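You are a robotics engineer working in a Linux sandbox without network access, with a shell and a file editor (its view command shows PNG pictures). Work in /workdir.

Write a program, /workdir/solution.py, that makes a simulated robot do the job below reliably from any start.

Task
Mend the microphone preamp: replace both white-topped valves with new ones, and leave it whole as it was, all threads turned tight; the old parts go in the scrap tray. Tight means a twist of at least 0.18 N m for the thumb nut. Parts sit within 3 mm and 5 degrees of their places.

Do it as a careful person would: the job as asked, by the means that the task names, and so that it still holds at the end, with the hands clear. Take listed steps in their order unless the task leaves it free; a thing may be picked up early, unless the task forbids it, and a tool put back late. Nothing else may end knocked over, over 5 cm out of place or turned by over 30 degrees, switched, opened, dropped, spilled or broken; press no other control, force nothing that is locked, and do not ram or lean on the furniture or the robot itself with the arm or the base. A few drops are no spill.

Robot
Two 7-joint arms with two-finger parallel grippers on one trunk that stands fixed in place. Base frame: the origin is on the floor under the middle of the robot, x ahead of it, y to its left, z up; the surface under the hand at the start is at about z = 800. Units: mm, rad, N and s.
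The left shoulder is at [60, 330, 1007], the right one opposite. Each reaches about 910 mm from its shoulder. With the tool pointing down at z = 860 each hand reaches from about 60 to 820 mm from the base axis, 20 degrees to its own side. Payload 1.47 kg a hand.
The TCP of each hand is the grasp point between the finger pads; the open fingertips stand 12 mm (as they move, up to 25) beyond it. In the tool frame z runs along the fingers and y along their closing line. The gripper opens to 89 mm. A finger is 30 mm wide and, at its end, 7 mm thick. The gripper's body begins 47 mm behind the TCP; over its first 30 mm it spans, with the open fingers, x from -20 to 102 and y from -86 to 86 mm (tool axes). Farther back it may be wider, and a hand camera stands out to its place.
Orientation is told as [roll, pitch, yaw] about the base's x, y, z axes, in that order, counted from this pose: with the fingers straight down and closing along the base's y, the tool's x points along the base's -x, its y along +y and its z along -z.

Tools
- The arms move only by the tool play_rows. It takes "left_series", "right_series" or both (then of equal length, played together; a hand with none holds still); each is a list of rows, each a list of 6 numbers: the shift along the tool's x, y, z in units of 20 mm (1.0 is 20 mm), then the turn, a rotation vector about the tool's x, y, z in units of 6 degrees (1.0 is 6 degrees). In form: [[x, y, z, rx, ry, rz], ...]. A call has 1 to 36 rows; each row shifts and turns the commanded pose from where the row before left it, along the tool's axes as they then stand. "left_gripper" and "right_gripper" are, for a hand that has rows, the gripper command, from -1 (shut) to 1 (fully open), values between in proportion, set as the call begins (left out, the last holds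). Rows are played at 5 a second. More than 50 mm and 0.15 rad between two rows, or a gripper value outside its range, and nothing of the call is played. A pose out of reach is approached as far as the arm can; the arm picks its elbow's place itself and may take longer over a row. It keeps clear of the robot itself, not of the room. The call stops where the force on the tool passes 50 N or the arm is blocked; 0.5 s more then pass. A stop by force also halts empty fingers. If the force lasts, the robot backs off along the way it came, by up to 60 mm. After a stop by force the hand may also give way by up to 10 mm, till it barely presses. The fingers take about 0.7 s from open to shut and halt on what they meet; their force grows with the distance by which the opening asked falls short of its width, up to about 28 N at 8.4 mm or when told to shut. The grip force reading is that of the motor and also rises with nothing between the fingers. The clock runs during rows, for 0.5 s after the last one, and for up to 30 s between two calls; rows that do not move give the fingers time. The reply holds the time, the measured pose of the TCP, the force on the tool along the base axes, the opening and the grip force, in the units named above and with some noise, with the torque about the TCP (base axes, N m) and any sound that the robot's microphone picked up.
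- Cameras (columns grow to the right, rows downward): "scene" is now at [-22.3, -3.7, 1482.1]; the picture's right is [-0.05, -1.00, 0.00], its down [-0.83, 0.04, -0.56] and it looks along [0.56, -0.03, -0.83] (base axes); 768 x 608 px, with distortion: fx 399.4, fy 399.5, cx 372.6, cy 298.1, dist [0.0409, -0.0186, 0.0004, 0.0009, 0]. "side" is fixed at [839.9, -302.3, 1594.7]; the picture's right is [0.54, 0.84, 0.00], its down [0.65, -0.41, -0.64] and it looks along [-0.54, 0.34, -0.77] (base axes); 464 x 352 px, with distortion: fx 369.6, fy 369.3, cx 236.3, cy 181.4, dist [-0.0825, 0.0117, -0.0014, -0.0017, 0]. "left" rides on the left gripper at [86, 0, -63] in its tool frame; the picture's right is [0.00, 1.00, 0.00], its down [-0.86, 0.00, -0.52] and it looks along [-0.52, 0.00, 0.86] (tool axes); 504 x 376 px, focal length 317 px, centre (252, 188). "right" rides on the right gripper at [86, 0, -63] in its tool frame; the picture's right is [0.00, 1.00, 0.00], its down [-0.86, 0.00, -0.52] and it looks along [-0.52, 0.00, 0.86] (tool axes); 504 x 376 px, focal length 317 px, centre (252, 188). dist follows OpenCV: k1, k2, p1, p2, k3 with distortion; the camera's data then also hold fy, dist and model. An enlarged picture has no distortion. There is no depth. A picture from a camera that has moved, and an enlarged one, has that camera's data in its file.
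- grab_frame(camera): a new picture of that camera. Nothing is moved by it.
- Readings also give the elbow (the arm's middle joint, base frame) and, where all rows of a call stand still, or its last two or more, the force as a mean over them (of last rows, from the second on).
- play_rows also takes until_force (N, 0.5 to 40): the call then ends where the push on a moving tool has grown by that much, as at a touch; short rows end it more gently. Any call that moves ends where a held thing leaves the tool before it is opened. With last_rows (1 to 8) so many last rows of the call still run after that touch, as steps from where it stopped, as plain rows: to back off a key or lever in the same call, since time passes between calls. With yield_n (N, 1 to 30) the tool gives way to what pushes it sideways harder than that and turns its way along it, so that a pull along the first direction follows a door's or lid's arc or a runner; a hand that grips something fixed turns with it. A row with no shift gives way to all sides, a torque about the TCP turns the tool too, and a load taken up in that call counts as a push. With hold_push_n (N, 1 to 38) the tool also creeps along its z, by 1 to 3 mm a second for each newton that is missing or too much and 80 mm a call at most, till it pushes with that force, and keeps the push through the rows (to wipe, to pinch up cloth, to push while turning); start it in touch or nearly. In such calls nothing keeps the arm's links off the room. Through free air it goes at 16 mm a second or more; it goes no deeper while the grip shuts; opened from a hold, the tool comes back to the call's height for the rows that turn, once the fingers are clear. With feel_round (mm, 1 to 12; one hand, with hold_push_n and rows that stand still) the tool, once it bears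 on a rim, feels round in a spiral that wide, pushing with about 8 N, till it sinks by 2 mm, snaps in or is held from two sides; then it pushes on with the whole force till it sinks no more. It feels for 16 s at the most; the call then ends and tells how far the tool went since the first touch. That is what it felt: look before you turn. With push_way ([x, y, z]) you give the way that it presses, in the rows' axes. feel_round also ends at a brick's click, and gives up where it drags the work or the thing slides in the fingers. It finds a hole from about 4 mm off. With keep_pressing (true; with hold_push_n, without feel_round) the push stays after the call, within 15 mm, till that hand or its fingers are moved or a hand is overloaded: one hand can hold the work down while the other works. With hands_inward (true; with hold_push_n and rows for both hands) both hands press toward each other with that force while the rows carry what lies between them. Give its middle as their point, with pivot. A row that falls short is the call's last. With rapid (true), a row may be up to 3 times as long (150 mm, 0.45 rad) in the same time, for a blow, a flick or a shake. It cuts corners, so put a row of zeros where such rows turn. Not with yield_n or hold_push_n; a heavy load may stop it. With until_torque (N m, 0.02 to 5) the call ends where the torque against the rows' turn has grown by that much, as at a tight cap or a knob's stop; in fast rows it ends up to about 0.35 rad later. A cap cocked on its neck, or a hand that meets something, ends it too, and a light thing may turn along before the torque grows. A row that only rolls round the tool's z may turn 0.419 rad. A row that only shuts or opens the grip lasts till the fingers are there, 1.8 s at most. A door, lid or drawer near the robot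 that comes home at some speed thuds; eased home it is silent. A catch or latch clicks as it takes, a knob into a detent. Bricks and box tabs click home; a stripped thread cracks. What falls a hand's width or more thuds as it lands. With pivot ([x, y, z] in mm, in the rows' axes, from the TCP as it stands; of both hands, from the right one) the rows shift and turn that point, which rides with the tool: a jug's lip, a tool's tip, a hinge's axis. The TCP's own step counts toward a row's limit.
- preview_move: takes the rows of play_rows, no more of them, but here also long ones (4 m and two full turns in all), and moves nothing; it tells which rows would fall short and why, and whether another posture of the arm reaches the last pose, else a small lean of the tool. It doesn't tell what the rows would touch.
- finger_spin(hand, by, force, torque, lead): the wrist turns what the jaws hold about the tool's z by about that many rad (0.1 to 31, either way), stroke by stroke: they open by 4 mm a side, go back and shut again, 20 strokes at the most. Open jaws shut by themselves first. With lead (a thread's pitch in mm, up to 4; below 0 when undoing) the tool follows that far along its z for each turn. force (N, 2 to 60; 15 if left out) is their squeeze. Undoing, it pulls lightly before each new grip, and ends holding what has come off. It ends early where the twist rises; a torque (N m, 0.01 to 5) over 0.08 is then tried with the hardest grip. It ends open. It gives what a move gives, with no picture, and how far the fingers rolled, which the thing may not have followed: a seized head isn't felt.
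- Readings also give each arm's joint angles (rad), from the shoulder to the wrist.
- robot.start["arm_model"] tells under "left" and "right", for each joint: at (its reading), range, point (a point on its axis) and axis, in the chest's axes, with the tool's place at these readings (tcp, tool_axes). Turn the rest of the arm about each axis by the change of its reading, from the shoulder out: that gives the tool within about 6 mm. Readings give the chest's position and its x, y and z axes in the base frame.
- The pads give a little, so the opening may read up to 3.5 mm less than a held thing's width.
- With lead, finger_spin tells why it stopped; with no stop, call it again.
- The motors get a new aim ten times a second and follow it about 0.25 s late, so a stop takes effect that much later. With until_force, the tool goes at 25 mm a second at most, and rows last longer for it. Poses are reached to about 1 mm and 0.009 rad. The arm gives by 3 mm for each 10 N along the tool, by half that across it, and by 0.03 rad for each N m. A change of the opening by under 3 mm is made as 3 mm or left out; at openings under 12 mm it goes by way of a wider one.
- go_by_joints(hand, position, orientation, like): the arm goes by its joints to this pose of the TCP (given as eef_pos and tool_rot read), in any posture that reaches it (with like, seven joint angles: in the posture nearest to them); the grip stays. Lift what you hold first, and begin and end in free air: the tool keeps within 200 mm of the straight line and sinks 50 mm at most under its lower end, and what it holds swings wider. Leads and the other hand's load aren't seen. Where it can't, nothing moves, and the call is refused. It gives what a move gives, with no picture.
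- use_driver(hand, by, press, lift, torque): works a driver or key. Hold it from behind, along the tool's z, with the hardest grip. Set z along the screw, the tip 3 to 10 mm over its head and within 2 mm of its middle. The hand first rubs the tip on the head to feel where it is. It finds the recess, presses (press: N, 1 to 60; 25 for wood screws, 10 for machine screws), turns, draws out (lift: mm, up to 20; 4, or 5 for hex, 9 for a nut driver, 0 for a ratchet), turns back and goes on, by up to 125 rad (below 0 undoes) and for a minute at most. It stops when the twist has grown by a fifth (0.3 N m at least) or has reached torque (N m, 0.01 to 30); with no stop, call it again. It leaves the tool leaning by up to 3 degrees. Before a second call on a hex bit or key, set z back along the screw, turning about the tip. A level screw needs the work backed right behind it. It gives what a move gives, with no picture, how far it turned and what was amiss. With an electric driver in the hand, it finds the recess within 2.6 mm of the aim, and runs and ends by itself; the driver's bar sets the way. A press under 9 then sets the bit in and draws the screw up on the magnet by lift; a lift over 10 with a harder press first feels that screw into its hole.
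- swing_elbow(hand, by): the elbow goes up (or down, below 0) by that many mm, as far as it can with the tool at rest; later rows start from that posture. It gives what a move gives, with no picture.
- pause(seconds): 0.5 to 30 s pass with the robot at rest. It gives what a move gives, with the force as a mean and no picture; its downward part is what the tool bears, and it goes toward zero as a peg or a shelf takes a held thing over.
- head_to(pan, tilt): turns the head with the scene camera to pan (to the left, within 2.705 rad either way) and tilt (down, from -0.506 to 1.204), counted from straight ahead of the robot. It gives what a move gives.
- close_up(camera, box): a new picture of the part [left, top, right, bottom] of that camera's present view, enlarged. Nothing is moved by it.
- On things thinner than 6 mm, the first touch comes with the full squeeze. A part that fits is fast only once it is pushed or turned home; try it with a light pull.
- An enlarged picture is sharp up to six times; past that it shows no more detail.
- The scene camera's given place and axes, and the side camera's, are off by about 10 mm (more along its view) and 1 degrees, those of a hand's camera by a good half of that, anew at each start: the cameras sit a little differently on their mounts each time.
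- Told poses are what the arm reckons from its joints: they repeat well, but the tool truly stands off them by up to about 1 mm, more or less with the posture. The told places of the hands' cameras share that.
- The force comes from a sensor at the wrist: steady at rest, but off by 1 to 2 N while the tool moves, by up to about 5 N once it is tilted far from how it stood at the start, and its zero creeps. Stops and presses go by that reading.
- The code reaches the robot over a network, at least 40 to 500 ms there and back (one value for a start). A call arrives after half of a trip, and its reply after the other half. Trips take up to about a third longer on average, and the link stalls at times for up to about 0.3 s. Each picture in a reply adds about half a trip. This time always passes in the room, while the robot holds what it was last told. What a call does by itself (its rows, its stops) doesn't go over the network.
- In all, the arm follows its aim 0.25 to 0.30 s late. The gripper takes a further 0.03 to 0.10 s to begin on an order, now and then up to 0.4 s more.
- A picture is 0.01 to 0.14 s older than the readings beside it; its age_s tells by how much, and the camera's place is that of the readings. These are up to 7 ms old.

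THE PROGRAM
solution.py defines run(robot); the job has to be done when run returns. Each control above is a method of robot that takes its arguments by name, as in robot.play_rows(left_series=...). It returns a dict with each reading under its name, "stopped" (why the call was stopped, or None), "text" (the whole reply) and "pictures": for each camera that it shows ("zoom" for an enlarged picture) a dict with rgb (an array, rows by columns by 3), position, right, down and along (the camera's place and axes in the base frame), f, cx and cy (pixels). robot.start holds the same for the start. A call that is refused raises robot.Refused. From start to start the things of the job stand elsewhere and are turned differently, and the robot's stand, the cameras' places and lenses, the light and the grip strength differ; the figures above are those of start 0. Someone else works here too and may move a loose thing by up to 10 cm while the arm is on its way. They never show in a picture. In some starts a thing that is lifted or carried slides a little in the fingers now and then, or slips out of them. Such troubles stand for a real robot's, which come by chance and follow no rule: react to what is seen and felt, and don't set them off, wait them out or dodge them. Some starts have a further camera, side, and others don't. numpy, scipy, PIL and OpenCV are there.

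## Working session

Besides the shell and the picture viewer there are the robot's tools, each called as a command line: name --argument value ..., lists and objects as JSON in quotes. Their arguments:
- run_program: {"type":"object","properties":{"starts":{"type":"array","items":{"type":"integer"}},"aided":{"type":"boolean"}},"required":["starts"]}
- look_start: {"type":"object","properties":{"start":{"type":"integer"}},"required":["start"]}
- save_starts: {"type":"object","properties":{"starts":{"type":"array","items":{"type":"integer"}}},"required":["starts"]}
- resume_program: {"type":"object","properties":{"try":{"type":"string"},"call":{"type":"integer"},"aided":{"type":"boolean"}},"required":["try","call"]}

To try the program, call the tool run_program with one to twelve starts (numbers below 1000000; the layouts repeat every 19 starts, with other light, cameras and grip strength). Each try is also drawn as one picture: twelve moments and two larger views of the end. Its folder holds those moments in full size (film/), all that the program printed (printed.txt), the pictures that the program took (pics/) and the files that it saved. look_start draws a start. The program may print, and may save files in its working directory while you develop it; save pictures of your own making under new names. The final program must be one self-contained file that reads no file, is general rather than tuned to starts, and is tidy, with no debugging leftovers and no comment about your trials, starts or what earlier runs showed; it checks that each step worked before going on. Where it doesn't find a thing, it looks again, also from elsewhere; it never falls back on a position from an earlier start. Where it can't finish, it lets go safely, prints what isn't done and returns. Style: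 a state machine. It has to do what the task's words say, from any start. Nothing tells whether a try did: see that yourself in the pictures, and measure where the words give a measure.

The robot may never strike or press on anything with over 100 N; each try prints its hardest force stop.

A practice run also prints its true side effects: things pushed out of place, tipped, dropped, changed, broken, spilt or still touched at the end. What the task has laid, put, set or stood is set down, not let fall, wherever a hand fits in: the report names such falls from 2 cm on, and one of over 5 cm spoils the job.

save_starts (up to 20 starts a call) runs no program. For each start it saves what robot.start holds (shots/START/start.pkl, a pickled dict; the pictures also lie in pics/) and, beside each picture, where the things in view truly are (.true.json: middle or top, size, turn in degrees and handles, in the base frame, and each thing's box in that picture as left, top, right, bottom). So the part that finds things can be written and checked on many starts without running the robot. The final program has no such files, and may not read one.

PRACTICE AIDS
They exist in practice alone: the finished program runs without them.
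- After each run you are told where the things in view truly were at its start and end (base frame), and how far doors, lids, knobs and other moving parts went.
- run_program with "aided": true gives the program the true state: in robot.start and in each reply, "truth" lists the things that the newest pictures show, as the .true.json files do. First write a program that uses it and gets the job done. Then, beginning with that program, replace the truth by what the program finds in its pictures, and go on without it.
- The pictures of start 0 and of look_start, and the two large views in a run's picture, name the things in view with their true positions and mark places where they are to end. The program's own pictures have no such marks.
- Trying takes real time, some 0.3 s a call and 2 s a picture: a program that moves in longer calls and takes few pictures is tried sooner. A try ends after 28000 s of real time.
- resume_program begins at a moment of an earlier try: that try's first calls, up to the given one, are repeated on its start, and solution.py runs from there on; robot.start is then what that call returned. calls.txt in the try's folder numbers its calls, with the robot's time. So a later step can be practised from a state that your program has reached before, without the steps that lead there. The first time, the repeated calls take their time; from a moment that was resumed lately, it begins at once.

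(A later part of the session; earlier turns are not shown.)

```bash
cd /workdir && ls -la . src old/v1 && wc -l src/*.py && cat build.sh
```

```text
.:
total 200316
drwxr-xr-x  9 agent agent      4096 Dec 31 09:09 .
drwxr-xr-x 22 root  root       4096 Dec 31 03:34 ..
-rw-r--r--  1 agent agent  31348343 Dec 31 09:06 benches.pkl
-rwxr-xr-x  1 agent agent       161 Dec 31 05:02 build.sh
-rw-r--r--  1 agent agent      2050 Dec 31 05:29 dev.py
-rw-r--r--  1 agent agent      1520 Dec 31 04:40 ex_elbow.py
-rw-r--r--  1 agent agent       446 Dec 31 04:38 ex_shelf.py
-rw-r--r--  1 agent agent      4405 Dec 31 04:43 ex_survey.py
-rw-r--r--  1 agent agent       796 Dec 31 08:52 held.py
-rw-r--r--  1 agent agent       982 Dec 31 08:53 lg.py
-rw-r--r--  1 agent agent      3009 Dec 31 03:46 lib0.py
-rw-r--r--  1 agent agent      2167 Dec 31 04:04 lib1.py
-rw-r--r--  1 agent agent      1789 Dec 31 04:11 lib2.py
-rw-r--r--  1 agent agent         0 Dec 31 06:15 log.txt
-rw-r--r--  1 agent agent 173590957 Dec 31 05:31 lying.pkl
-rw-r--r--  1 agent agent       523 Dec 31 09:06 maps.py
-rw-r--r--  1 agent agent      1217 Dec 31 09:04 mkb.py
-rw-r--r--  1 agent agent       535 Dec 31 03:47 mont.py
drwxr-xr-x  3 agent agent      4096 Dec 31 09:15 old
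-rw-r--r--  1 agent agent      1043 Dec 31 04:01 ortho.py
drwxr-xr-x  2 agent agent      4096 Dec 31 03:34 pics
drwxr-xr-x 43 agent agent      4096 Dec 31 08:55 runs
drwxr-xr-x 41 agent agent      4096 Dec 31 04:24 shots
-rw-r--r--  1 agent agent     34974 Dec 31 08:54 solution.py
drwxr-xr-x  2 agent agent      4096 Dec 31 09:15 src
drwxr-xr-x  3 agent agent      4096 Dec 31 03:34 start0
-rw-r--r--  1 agent agent       543 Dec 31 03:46 summ.py
-rw-r--r--  1 agent agent      1535 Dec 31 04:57 t.py
-rw-r--r--  1 agent agent       710 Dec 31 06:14 t2.py
-rw-r--r--  1 agent agent      1215 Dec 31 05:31 t3.py
-rw-r--r--  1 agent agent      1005 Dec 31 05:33 t4.py
-rw-r--r--  1 agent agent       477 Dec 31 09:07 t5.py
-rw-r--r--  1 agent agent      1341 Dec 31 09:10 t6.py
-rw-r--r--  1 agent agent       766 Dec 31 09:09 t7.py
-rw-r--r--  1 agent agent       595 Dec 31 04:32 t_nut.py
drwxr-xr-x  2 agent agent      4096 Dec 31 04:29 v
-rw-r--r--  1 agent agent      5661 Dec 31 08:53 z_dev.py

old/v1:
total 92
drwxr-xr-x 2 agent agent  4096 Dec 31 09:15 .
drwxr-xr-x 3 agent agent  4096 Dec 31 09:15 ..
-rw-r--r-- 1 agent agent  8770 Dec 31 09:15 a_base.py
-rw-r--r-- 1 agent agent 14480 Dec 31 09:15 b_see.py
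-rw-r--r-- 1 agent agent 12352 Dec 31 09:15 c_hand.py
-rw-r--r-- 1 agent agent  6214 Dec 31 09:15 d_bench.py
-rw-r--r-- 1 agent agent 13591 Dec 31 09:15 e_work.py
-rw-r--r-- 1 agent agent 15018 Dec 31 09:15 f_job.py

src:
total 92
drwxr-xr-x 2 agent agent  4096 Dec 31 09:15 .
drwxr-xr-x 9 agent agent  4096 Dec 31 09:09 ..
-rw-r--r-- 1 agent agent  9116 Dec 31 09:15 a_base.py
-rw-r--r-- 1 agent agent 15283 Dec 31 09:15 b_see.py
-rw-r--r-- 1 agent agent 13538 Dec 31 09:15 c_hand.py
-rw-r--r-- 1 agent agent  7321 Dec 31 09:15 d_bench.py
-rw-r--r-- 1 agent agent 16194 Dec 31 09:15 e_work.py
-rw-r--r-- 1 agent agent 15018 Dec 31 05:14 f_job.py
  240 src/a_base.py
  299 src/b_see.py
  294 src/c_hand.py
  150 src/d_bench.py
  328 src/e_work.py
  354 src/f_job.py
 1665 total
#!/bin/sh
cd /workdir
if [ "$1" = final ]; then cat src/[a-g]_*.py > solution.py; else cat src/[a-g]_*.py z_dev.py > solution.py; fi
python -c "import solution"
```

```bash
cd /workdir && cat src/a_base.py src/b_see.py
```

```text
"""Replace the white-topped valves of the microphone preamp.

The job is a state machine (class Job). Lengths are in mm, angles in rad, forces in N.
"""
import itertools
from collections import Counter
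from contextlib import suppress
from dataclasses import dataclass, replace

import cv2
import numpy as np
from scipy import ndimage
from scipy.optimize import least_squares, minimize
from scipy.spatial.transform import Rotation

DEG = np.pi / 180
UP = np.array([0.0, 0.0, 1.0])

# Sizes of the things; the heights are counted from the floor.
TABLE = 800.0
CHASSIS_TOP = TABLE + 52
GUARD_SIZE = np.array([185.0, 51.0, 75.0])
GUARD_TOP = CHASSIS_TOP + GUARD_SIZE[2]
STUD_TOP = GUARD_TOP + 11
NUT_RADIUS, NUT_HEIGHT, NUT_PITCH = 13.5, 15.0, 1.0
NUT_TOP = GUARD_TOP + NUT_HEIGHT
VALVE_RADIUS, VALVE_LENGTH = 11.0, 60.0
VALVE_FOOT = CHASSIS_TOP + 2
VALVE_TOP = VALVE_FOOT + VALVE_LENGTH
SOCKET_TOP = VALVE_FOOT + 7.2
SOCKETS = (-69.0, -27.0, 27.0, 69.0)
TRAY_SIZE = np.array([125.0, 80.0, 30.0])
TRAY_FLOOR = TABLE + 3
HOLDER_SIZE = np.array([100.0, 45.0, 16.0])
NUT_SIZE = np.array([2 * NUT_RADIUS, 2 * NUT_RADIUS, NUT_HEIGHT])
LYING_VALVE = np.array([VALVE_LENGTH, 2 * VALVE_RADIUS, 2 * VALVE_RADIUS])
STANDING_VALVE = LYING_VALVE[::-1]
NUT_CIRCLES, SOCKET_CIRCLES, GUARD_CIRCLES = (13.1, 3.5), (13.0, 6.8), (4.4,)
CLUTTER_TOP = TABLE + 66
STAND_FRONT = 216.0


# ---------------------------------------------------------------- geometry

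def unit(vector):
    return np.asarray(vector, float) / np.linalg.norm(vector)


def wrap(angle, period=2 * np.pi):
    return (angle + period / 2) % period - period / 2


def heading(angle):
    return np.array([np.cos(angle), np.sin(angle), 0.0])


def bearing(vector):
    return float(np.arctan2(vector[1], vector[0]))


def at(place, z):
    return np.array([place[0], place[1], z], float)


def turn(rotvec):
    return Rotation.from_rotvec(rotvec).as_matrix()


def rotvec_of(matrix):
    return Rotation.from_matrix(matrix).as_rotvec()


def angle_between(axes, other):
    return float(np.linalg.norm(rotvec_of(axes.T @ other)))


def frame(z, x):
    """Axes with the given z, and their x as near as can be to the given one."""
    z = unit(z)
    x = unit(x - z * np.dot(x, z))
    return np.stack([x, np.cross(z, x), z], axis=1)


def downward(side, lean=0.0, toward=0.0):
    """Tool axes: fingers down, camera on the given side, then the fingers leaned toward a bearing."""
    return turn(-lean * heading(toward + np.pi / 2)) @ frame(-UP, heading(side))


def circle(radius, z=0.0, count=36):
    angles = np.linspace(0, 2 * np.pi, count, endpoint=False)
    return np.stack([radius * np.cos(angles), radius * np.sin(angles), np.full(count, z)], axis=1)


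def corners(size):
    """Corners of a box that stands on the origin."""
    return np.array(list(itertools.product((-0.5, 0.5), (-0.5, 0.5), (0.0, 1.0)))) * size


def lattice(size, step=12.0):
    """Points throughout a box that stands on the origin."""
    shares = [np.linspace(low, low + 1, int(np.ceil(length / step)) + 1) for low, length in zip((-0.5, -0.5, 0), size)]
    return np.array(list(itertools.product(*shares))) * size


@dataclass
class Spot:
    """Where a thing is on the bench, and how it is turned about the vertical."""
    x: float
    y: float
    yaw: float = 0.0

    @property
    def xy(self):
        return np.array([self.x, self.y])

    def turned_to(self, yaw):
        return Spot(self.x, self.y, yaw)

    def point(self, along=0.0, across=0.0, z=0.0):
        return self.carry(np.array([along, across, z]))

    def carry(self, points):
        """From the thing's own axes to the base frame."""
        c, s = np.cos(self.yaw), np.sin(self.yaw)
        return points @ np.array([[c, s, 0], [-s, c, 0], [0, 0, 1]]) + [self.x, self.y, 0.0]

    def own(self, points):
        """From the base frame to the thing's own axes."""
        c, s = np.cos(self.yaw), np.sin(self.yaw)
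        return (points - [self.x, self.y, 0.0]) @ np.array([[c, -s, 0], [s, c, 0], [0, 0, 1]])

    def gap(self, other):
        return float(np.linalg.norm(self.xy - other.xy))


class Grid:
    """A rectangle of the bench in square cells; the first index runs along x."""

    def __init__(self, low, high, step):
        self.low, self.step = np.array(low[:2], float), step
        self.x, self.y = np.meshgrid(np.arange(low[0], high[0], step), np.arange(low[1], high[1], step),
                                     indexing="ij")
        self.shape = self.x.shape

    @classmethod
    def around(cls, middle, reach, step):
        return cls(np.asarray(middle[:2]) - reach, np.asarray(middle[:2]) + reach + step / 2, step)

    def points(self, z):
        return np.stack([self.x, self.y, np.full(self.shape, z)], axis=-1)

    def place(self, index):
        return self.low + np.asarray(index) * self.step

    def read(self, cells, points):
        index = np.rint((points[..., :2] - self.low) / self.step).astype(int)
        return cells[index[..., 0].clip(0, self.shape[0] - 1), index[..., 1].clip(0, self.shape[1] - 1)]

    def offsets(self, reach):
        """The level offsets of a square kernel's cells from its middle."""
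        count = int(np.ceil(reach / self.step))
        return np.stack(np.mgrid[-count:count + 1, -count:count + 1, 0:1], axis=-1)[:, :, 0] * self.step

    def disc(self, radius, hole=0.0):
        """A round kernel."""
        distance = np.linalg.norm(self.offsets(radius), axis=-1)
        return ((distance <= radius) & (distance >= hole)).astype(np.uint8)

    def beyond(self, size, yaw, reach):
        """A kernel that tells how far its cells lie outside a rectangle (below 0: inside)."""
        own = Spot(0, 0, yaw).own(self.offsets(np.linalg.norm(size[:2]) / 2 + 1.5 * reach))
        return (abs(own) - size / 2)[..., :2].max(axis=-1)


class View:
    """A picture with its camera.

    The mount corrects the camera's place and turn, in its own axes; blinds are convex bodies in its way."""

    def __init__(self, picture, mount=np.zeros(6), blinds=()):
        self.picture, self.blinds = picture, list(blinds)
        self.rgb = np.asarray(picture["rgb"], np.float32)
        axes = np.stack([picture["right"], picture["down"], picture["along"]], axis=1)
        self.origin = picture["position"] + axes @ mount[:3]
        self.axes = axes @ turn(mount[3:])
        self.focal = np.array([picture["f"], picture.get("fy", picture["f"])], float)
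        self.centre = np.array([picture["cx"], picture["cy"]], float)
        self.dist = picture.get("dist")

    def project(self, points):
        local = (np.asarray(points, float) - self.origin) @ self.axes
        flat = local[..., :2] / np.maximum(local[..., 2:], 1.0)
        if self.dist is not None:
            k1, k2, p1, p2, k3 = self.dist
            x, y = flat[..., 0], flat[..., 1]
            r2 = np.minimum(x * x + y * y, 2.0)
            gain = 1 + k1 * r2 + k2 * r2 ** 2 + k3 * r2 ** 3
            flat = np.stack([x * gain + 2 * p1 * x * y + p2 * (r2 + 2 * x * x),
                             y * gain + p1 * (r2 + 2 * y * y) + 2 * p2 * x * y], axis=-1)
        return flat * self.focal + self.centre - 0.5

    def covers(self, points, border=2):
        pixels = self.project(points)
        return ((pixels >= border) & (pixels <= np.array(self.rgb.shape[1::-1]) - 1 - border)).all(axis=-1)

    def pixel_size(self, point):
        return np.linalg.norm(point - self.origin) / self.focal[0]

    def sample(self, points, image=None):
        """The picture (or an image of its size) at a two-dimensional array of points."""
        pixels = self.project(points).astype(np.float32)
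        return cv2.remap(self.rgb if image is None else image, pixels[..., 0], pixels[..., 1],
                         cv2.INTER_LINEAR, borderMode=cv2.BORDER_REPLICATE)

    def plan(self, grid, z):
        """The picture as a plan of the level at height z."""
        points = grid.points(z)
        ratio = grid.step / self.pixel_size(points[grid.shape[0] // 2, grid.shape[1] // 2])
        return self.sample(points, cv2.GaussianBlur(self.rgb, (0, 0), 0.4 * ratio) if ratio > 1.5 else None)

    def onto(self, points, z):
        """Where the lines of sight through the points meet the level at height z."""
        rays = points - self.origin
        return self.origin + rays * ((z - self.origin[2]) / rays[..., 2:])

    def shadow(self, grid, body, z):
        """The cells at height z that a convex body hides."""
        body = body[body[:, 2] < self.origin[2] - 10]
        mask = np.zeros(grid.shape, np.uint8)
        if len(body) > 2:
            cells = np.clip((self.onto(body, z)[:, 1::-1] - grid.low[::-1]) / grid.step, -2e4, 2e4)
            cv2.fillConvexPoly(mask, cv2.convexHull(np.rint(cells).astype(np.int32)), 1)
        return mask > 0

    def shows(self, grid, z, bodies=()):
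        """The cells at height z that are in the picture, and hidden neither by blinds nor by these bodies."""
        cells = self.covers(grid.points(z))
        for body in [*self.blinds, *bodies]:
            cells &= ~self.shadow(grid, body, z)
        return cells


# ---------------------------------------------------------------- seeing

def ramp(values, low, high):
    return np.clip((values - low) / (high - low), 0, 1).astype(np.float32)


def brightness(rgb):
    return rgb.mean(axis=-1) + 4


def yellowness(rgb):
    """Near 1 on brass and wood; near 0 on grey, red and orange."""
    red, green, blue = np.moveaxis(rgb + 6, -1, 0)
    return ramp((green - blue) / green, 0.15, 0.35) * ramp(green / red, 0.52, 0.62) * ramp(red / green, 0.98, 1.08)


def brassiness(rgb):
    """Yellow, or the white and lemon of brass that glares."""
    red, green, blue = np.moveaxis(rgb, -1, 0)
    return np.maximum(yellowness(rgb), ramp(np.minimum(red, green), 195, 220))


def redness(rgb):
    red, green, blue = np.moveaxis(rgb + 6, -1, 0)
    return ramp(red / np.maximum(green, blue), 1.4, 2.0) * ramp(blue / green, 0.55, 0.7)


def woodiness(rgb):
    """The holder's wood and its white label, in a picture scaled so that the bench is 100."""
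    red, green, blue = np.moveaxis(rgb + 4, -1, 0)
    wood = ramp((red - blue) / red, 0.22, 0.36) * ramp(green / red, 0.55, 0.65) * ramp(red, 70, 100)
    label = ramp(np.minimum(red, blue), 125, 145)
    return cv2.morphologyEx(np.maximum(wood, label), cv2.MORPH_CLOSE, np.ones((3, 3)))


def darkness(rgb):
    """The guard's dark grey, in a picture scaled so that the bench is 100."""
    return ramp(-rgb.max(axis=-1), -68, -52)


def mean_in(image, kernel):
    return cv2.filter2D(image.astype(np.float32), -1, (kernel / kernel.sum()).astype(np.float32),
                        borderType=cv2.BORDER_REPLICATE)


def peak(image):
    return np.unravel_index(np.argmax(image), image.shape)


def descend(cost, start, step):
    simplex = start + np.vstack([np.zeros(len(start)), np.eye(len(start)) * step])
    return minimize(cost, start, method="Nelder-Mead", options=dict(initial_simplex=simplex, xatol=0.05, fatol=5e-4))


def outline(view, body, spot, count=120):
    """Points on the edge of a convex body as the view shows it, and the ways out from them.

    The points are in the body's axes, the ways out are level and in the base frame."""
    flat = view.onto(spot.carry(body), body[:, 2].max())
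    hull = cv2.convexHull(flat[:, :2].astype(np.float32), returnPoints=False).ravel()
    following = np.roll(hull, -1)
    sides = flat[following] - flat[hull]
    lengths = np.linalg.norm(sides, axis=1)
    ends = np.cumsum(lengths)
    run = (np.arange(count) + 0.5) * ends[-1] / count
    side = np.searchsorted(ends, run)
    share = (1 - (ends[side] - run) / lengths[side])[:, None]
    points = body[hull[side]] * (1 - share) + body[following[side]] * share
    return points, np.cross(sides[side], UP) / lengths[side, None]


def fit_outline(view, image, body, spot, widths=(5.0, 2.5, 1.0)):
    """Shift and turn a convex body till its outline lies where the image falls off."""
    size = np.linalg.norm(body[:, :2], axis=1).max()
    pixel = view.pixel_size(spot.point(z=body[:, 2].max()))
    for width in np.maximum(widths, 1.2 * pixel):
        smooth = cv2.GaussianBlur(image, (0, 0), width / pixel)
        points, outward = outline(view, body, spot)

        def moved(change, start=spot):
            return Spot(start.x + change[0], start.y + change[1], start.yaw + change[2] / size)

        def rise(change):
            edge = moved(change).carry(points)
            both = view.project(np.stack([edge + outward * width, edge - outward * width]))
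            outer, inner = ndimage.map_coordinates(smooth, [both[..., 1], both[..., 0]], order=1, mode="nearest")
            return float((outer - inner).mean())

        spot = moved(descend(rise, np.zeros(3), width).x)
    return spot


def find_circle(view, near, radii, reach):
    """Level circles round one middle, within reach of a point and at its height.

    Gives their spot, and how well the picture's edges follow them (1 is all the way round)."""
    step = max(max(radii) / 40, 0.5 * view.pixel_size(near))
    grid = Grid.around(near, reach + max(radii) + 2, step)
    light = cv2.GaussianBlur(np.log(brightness(view.plan(grid, near[2]))), (0, 0), 1.8)
    slope = np.stack(np.gradient(light), axis=-1) @ [1, 1j]
    grain = slope ** 2 / (abs(slope) ** 2 + (3 * np.median(abs(slope))) ** 2 + 1e-9)
    offsets = grid.offsets(max(radii) + 2) @ [1, 1j, 0]
    weight = sum(np.exp(-((abs(offsets) - radius) / (2 * step)) ** 2) / np.sqrt(radius) for radius in radii)
    kernel = weight / weight.sum() * np.exp(2j * np.angle(offsets))
    score = sum(cv2.filter2D(np.float32(part(grain)), -1, np.float32(part(kernel))) for part in (np.real, np.imag))
    score *= np.linalg.norm(grid.points(near[2]) - near, axis=-1) < reach
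    labels, _ = ndimage.label(score >= 0.85 * score.max())
    crown = (score - 0.85 * score.max() + 1e-6) * (labels == labels[peak(score)])
    return Spot(*grid.place(ndimage.center_of_mass(crown))), float(score.max())


def spot_nut(view, grid, foot, allowed=True):
    """The most nut-like patch on the grid: brass, as wide as the nut, with nothing yellow round it."""
    z = foot + NUT_HEIGHT
    rgb = view.plan(grid, z)
    brass = brassiness(rgb) * view.covers(grid.points(z))
    score = mean_in(brass, grid.disc(12, 5)) - 2 * mean_in(yellowness(rgb), grid.disc(24, 19))
    light = brightness(rgb)
    if foot > TABLE:
        score *= ramp(mean_in(light, grid.disc(12, 5)) / mean_in(light, grid.disc(23, 17)), 1.0, 1.5)
    else:
        score -= mean_in(brass, grid.disc(24, 19))
    index = peak(score * allowed)
    return Spot(*grid.place(index)) if (score * allowed)[index] > 0.4 else None


def find_nut(view, near, reach, foot):
    """The nut's axis, if the nut stands at that height within reach of a place."""
    spot = spot_nut(view, Grid.around(near, reach, 1.0), foot)
    if spot is None:
        return None
    spot, roundness = find_circle(view, spot.point(z=foot + NUT_HEIGHT), NUT_CIRCLES, 7)
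    return spot if roundness > 0.35 else None


def edge_strength(view, log_rgb, spot, size, z):
    """How clearly the long edges of a level rectangle show."""
    along = np.linspace(-0.48, 0.48, 48) * size[0]
    strength = 0.0
    for side in (-0.5, 0.5):
        lines = [np.stack([along, np.full(48, side * size[1] + off), np.full(48, z)], axis=1) for off in (-1.2, 1.2)]
        first, second = view.sample(spot.carry(np.array(lines)), log_rgb)
        strength += np.tanh(np.linalg.norm((first - second).reshape(6, 8, 3).mean(axis=1), axis=1) / 0.4).mean()
    return strength


def find_guard_turn(view, hole, z=GUARD_TOP, span=np.pi / 2):
    """The spot of the guard's hole, turned within a span till it fits the guard's edges; and how clear these are."""
    blur = max(0.7, 0.6 / view.pixel_size(hole.point(z=z)))
    log_rgb = cv2.GaussianBlur(np.log(view.rgb + 8), (0, 0), blur)
    spots = [hole.turned_to(hole.yaw + change) for change in np.arange(-span, span, 0.2 * DEG)]
    strength = ndimage.gaussian_filter1d([edge_strength(view, log_rgb, spot, GUARD_SIZE, z) for spot in spots], 2)
    return spots[np.argmax(strength)], float(strength.max())


def read_socket(view, socket):
    """Whether a socket is empty, or holds an old valve (white top) or a sound one; the view is from above."""
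    if find_circle(view, socket.point(z=SOCKET_TOP), SOCKET_CIRCLES, 6)[1] > 0.66:
        return "empty"
    chassis = np.array([[(along, across, CHASSIS_TOP) for along in range(-12, 13, 2)] for across in (-24, 24)])
    dome = np.array([circle(radius, VALVE_TOP - drop) for radius, drop in ((3, 5), (5, 6), (7, 7), (8.5, 9))])
    ground, top = (brightness(view.sample(socket.carry(points))) for points in (chassis, dome))
    return "old" if np.percentile(top, 25) > 1.2 * np.median(ground) else "sound"


def read_tray(view, tray):
    """Points 2 mm apart inside the tray that the view shows, and for each whether it is something else than red."""
    points = tray.carry(Grid(8 - TRAY_SIZE / 2, TRAY_SIZE / 2 - 7, 2.0).points(TRAY_FLOOR + 10))
    grid = Grid.around(tray.xy, TRAY_SIZE[0], 2.0)
    shown = grid.read(view.shows(grid, TRAY_FLOOR + 10), points)
    return points[shown], (redness(view.sample(points)) < 0.3)[shown]


def bare_bench(view, grid, open_cells):
    """Those of the open cells in which the view shows the bench's even grey."""
    log_rgb = cv2.GaussianBlur(np.log(view.plan(grid, TABLE) + 6), (0, 0), 1.6 / grid.step)
    light = log_rgb.mean(axis=-1)
    tint = log_rgb - light[..., None]
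    slope = np.linalg.norm(np.gradient(log_rgb, grid.step, axis=(0, 1)), axis=(0, 3)) / np.sqrt(3)
    even = open_cells & (slope < 0.018) & (np.linalg.norm(tint, axis=-1) < 0.25)
    if even.sum() < 50:
        return even
    typical = even & (light >= np.median(light[even]))
    change = light - np.median(light[typical])
    return (even & (np.linalg.norm(tint - np.median(tint[typical], axis=0), axis=-1) < 0.09)
            & (change > -0.7) & (change < 0.3))


def large_patches(mask, cells):
    labels, _ = ndimage.label(mask)
    return mask & (np.bincount(labels.ravel()) >= cells)[labels]


def find_box(looks, grid, size, allowed=True):
    """A box that stands on the bench, or None. A look is a view and an image of the box's colour in it."""
    z = TABLE + size[2]
    best = (0.9, None)
    for view, image in looks:
        signed = (2 * view.sample(grid.points(z), image) - 1) * view.shows(grid, z)
        for yaw in np.arange(0, np.pi, 6 * DEG):
            beyond = grid.beyond(size, yaw, 14)
            score = (mean_in(signed, beyond < -1) - mean_in(signed, (beyond > 2) & (beyond < 14))) * allowed
            if score.max() > best[0]:
                best = (score.max(), (view, image, Spot(*grid.place(peak(score)), yaw)))
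    if best[1] is None:
        return None
    view, image, spot = best[1]
    return fit_outline(view, image, corners(size) + UP * TABLE, spot)


def spot_valves(view, grid, bare, allowed):
    """Spots at which something as large as a lying valve breaks the bare bench."""
    light = np.log(brightness(view.plan(grid, TABLE + VALVE_RADIUS)))
    weight = cv2.GaussianBlur(bare.astype(np.float32), (0, 0), 12 / grid.step)
    bench = cv2.GaussianBlur(light * bare, (0, 0), 12 / grid.step) / (weight + 1e-6)
    other = ramp(cv2.dilate(abs(light - bench), np.ones((2, 2))), 0.1, 0.45) * (allowed & ~bare & (weight > 0.02))
    scores = []
    yaws = np.arange(0, np.pi, 10 * DEG)
    for yaw in yaws:
        beyond = grid.beyond(LYING_VALVE - [4, 0, 0], yaw, 11)
        rim = (beyond > 3) & (beyond < 11)
        scores.append((mean_in(other, beyond < -3) - 1.3 * mean_in(other, rim)) * ramp(mean_in(bare, rim), 0.1, 0.3))
    score, found = np.max(scores, axis=0), []
    while score.max() > 0.45:
        index = peak(score)
        found.append(Spot(*grid.place(index), yaws[np.argmax([each[index] for each in scores])]))
        along, across = np.moveaxis(abs(found[-1].own(grid.points(0))[..., :2]), -1, 0)
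        score[(along < 45) & (across < 20)] = 0
    return found


def valve_marks():
    """What a valve shows, as pairs of points of which the second is the lighter one.

    A point is (from the pins' ends, sideways, toward the viewer). Gives the pairs, and for each the weight of its
    contrast, the weight of a contrast either way, and whether it tells that the top is dark."""
    heights = np.linspace(42.5, 57.5, 12)
    radii = np.interp(heights, [42, 48, 52, 55, 56, 60], [11, 11, 9.2, 5.5, 2.6, 0])
    slopes = np.arctan(-np.gradient(radii, heights))
    dome = [[(height + gap * np.sin(slope), side * (radius + gap * np.cos(slope)), 0) for gap in (-1.2, 1.2)]
            for height, radius, slope in zip(heights, radii, slopes) for side in (-1, 1)]
    collar = [[(height, side * across, 5.5) for height in (44.5, 36)] for side in (-1, 1) for across in (8, 9, 10)]
    micas = [[(height + step, 9.6 * np.sin(arc), 9.6 * np.cos(arc)) for step in (off, 0)]
             for height in (15.0, 39.3) for arc in np.linspace(-1.1, 1.1, 9) for off in (-1.6, 1.6)]
    anode, glass = ([[(height, side * (radius + gap), 0) for gap in (-1.2, 1.2)]
                     for height in np.linspace(18, 36, 8) for side in (-1, 1)] for radius in (6.0, VALVE_RADIUS))
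    plain = [[(height, side * (across + gap), 0) for gap in (-0.8, 0.8)] for side in (-1, 1)
             for height, across in ((0, 8), (0, 10), (2, 9), (3, 10.5), (4.5, 9), (-3.6, 2), (-3.6, 4), (-6, 1))]
    ends = [[(54.3 - height, side * across, 0), (height, side * across, 0)] for side in (-1, 1)
            for height, across in ((-3, 1), (-3, 2), (-1, 4), (-1, 5.5), (8, 9), (11, 9.5))]
    parts = [(dome, 0.28, 0, 1), (collar, 0.12, 0, 1), (ends, 0.1, 0, 1), (micas, 0.35, 0, 0), (anode, 0.15, 0, 0),
             (glass, 0.1, 0, 0), (plain, 0, -0.15, 0)]
    return (np.concatenate([part[0] for part in parts]),
            *np.array([(signed / len(pairs), either / len(pairs), top) for pairs, signed, either, top in parts
                       for _ in pairs]).T)


VALVE_PAIRS, VALVE_SIGNED, VALVE_EITHER, VALVE_DARK = valve_marks()


def valve_match(view, log_light, middles, ways, white=False):
    """How well valves with these middles, and these ways from pins to top, match the picture (1 is very well)."""
    sideways = np.cross(ways, view.origin - middles)
    sideways /= np.linalg.norm(sideways, axis=-1, keepdims=True)
    axes = np.stack([ways, sideways, np.cross(sideways, ways)], axis=1)
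    points = middles[:, None] + (VALVE_PAIRS.reshape(-1, 3) - [VALVE_LENGTH / 2, 0, 0]) @ axes
    pixels = view.project(points)
    light = ndimage.map_coordinates(log_light, [pixels[..., 1], pixels[..., 0]], order=1, mode="nearest")
    contrast = np.tanh((light[:, 1::2] - light[:, ::2]) / 0.3)
    return contrast @ (VALVE_SIGNED * (1 - 2 * white * VALVE_DARK)) + abs(contrast) @ VALVE_EITHER


def valve_light(view, point, blur):
    return cv2.GaussianBlur(np.log(brightness(view.rgb) + 6), (0, 0), max(0.5, blur / view.pixel_size(point)))


def find_valve(view, near, reach=6.0, sweep=12 * DEG, white=False):
    """A lying valve close to a spot, either way round. Gives its spot (yaw: from pins to top) and its match."""
    z = TABLE + VALVE_RADIUS

    def match(log_light, poses):
        poses = np.atleast_2d(poses)
        yaws = near.yaw + poses[:, 2] / 25
        return valve_match(view, log_light, near.carry(np.c_[poses[:, :2], np.full(len(poses), z)]),
                           np.stack([np.cos(yaws), np.sin(yaws), 0 * yaws], axis=1), white)

    rough, sharp = (valve_light(view, near.point(z=z), blur) for blur in (0.7, 0.4))
    results = []
    for flip in (0, np.pi):
        poses = np.array(list(itertools.product(np.arange(-reach - 3, reach + 3.1, 1.0),
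                                                np.arange(-reach, reach + 0.1, 1.5),
                                                25 * (flip + np.arange(-sweep, sweep + 0.01, 4 * DEG)))))
        rough_match = np.concatenate([match(rough, some) for some in np.array_split(poses, 20)])
        results += [descend(lambda pose: -match(sharp, pose)[0], start, 0.7)
                    for start in poses[np.argsort(-rough_match)[:3]]]
    best = min(results, key=lambda result: result.fun)
    return Spot(*near.point(*best.x[:2])[:2], wrap(near.yaw + best.x[2] / 25)), -best.fun
```

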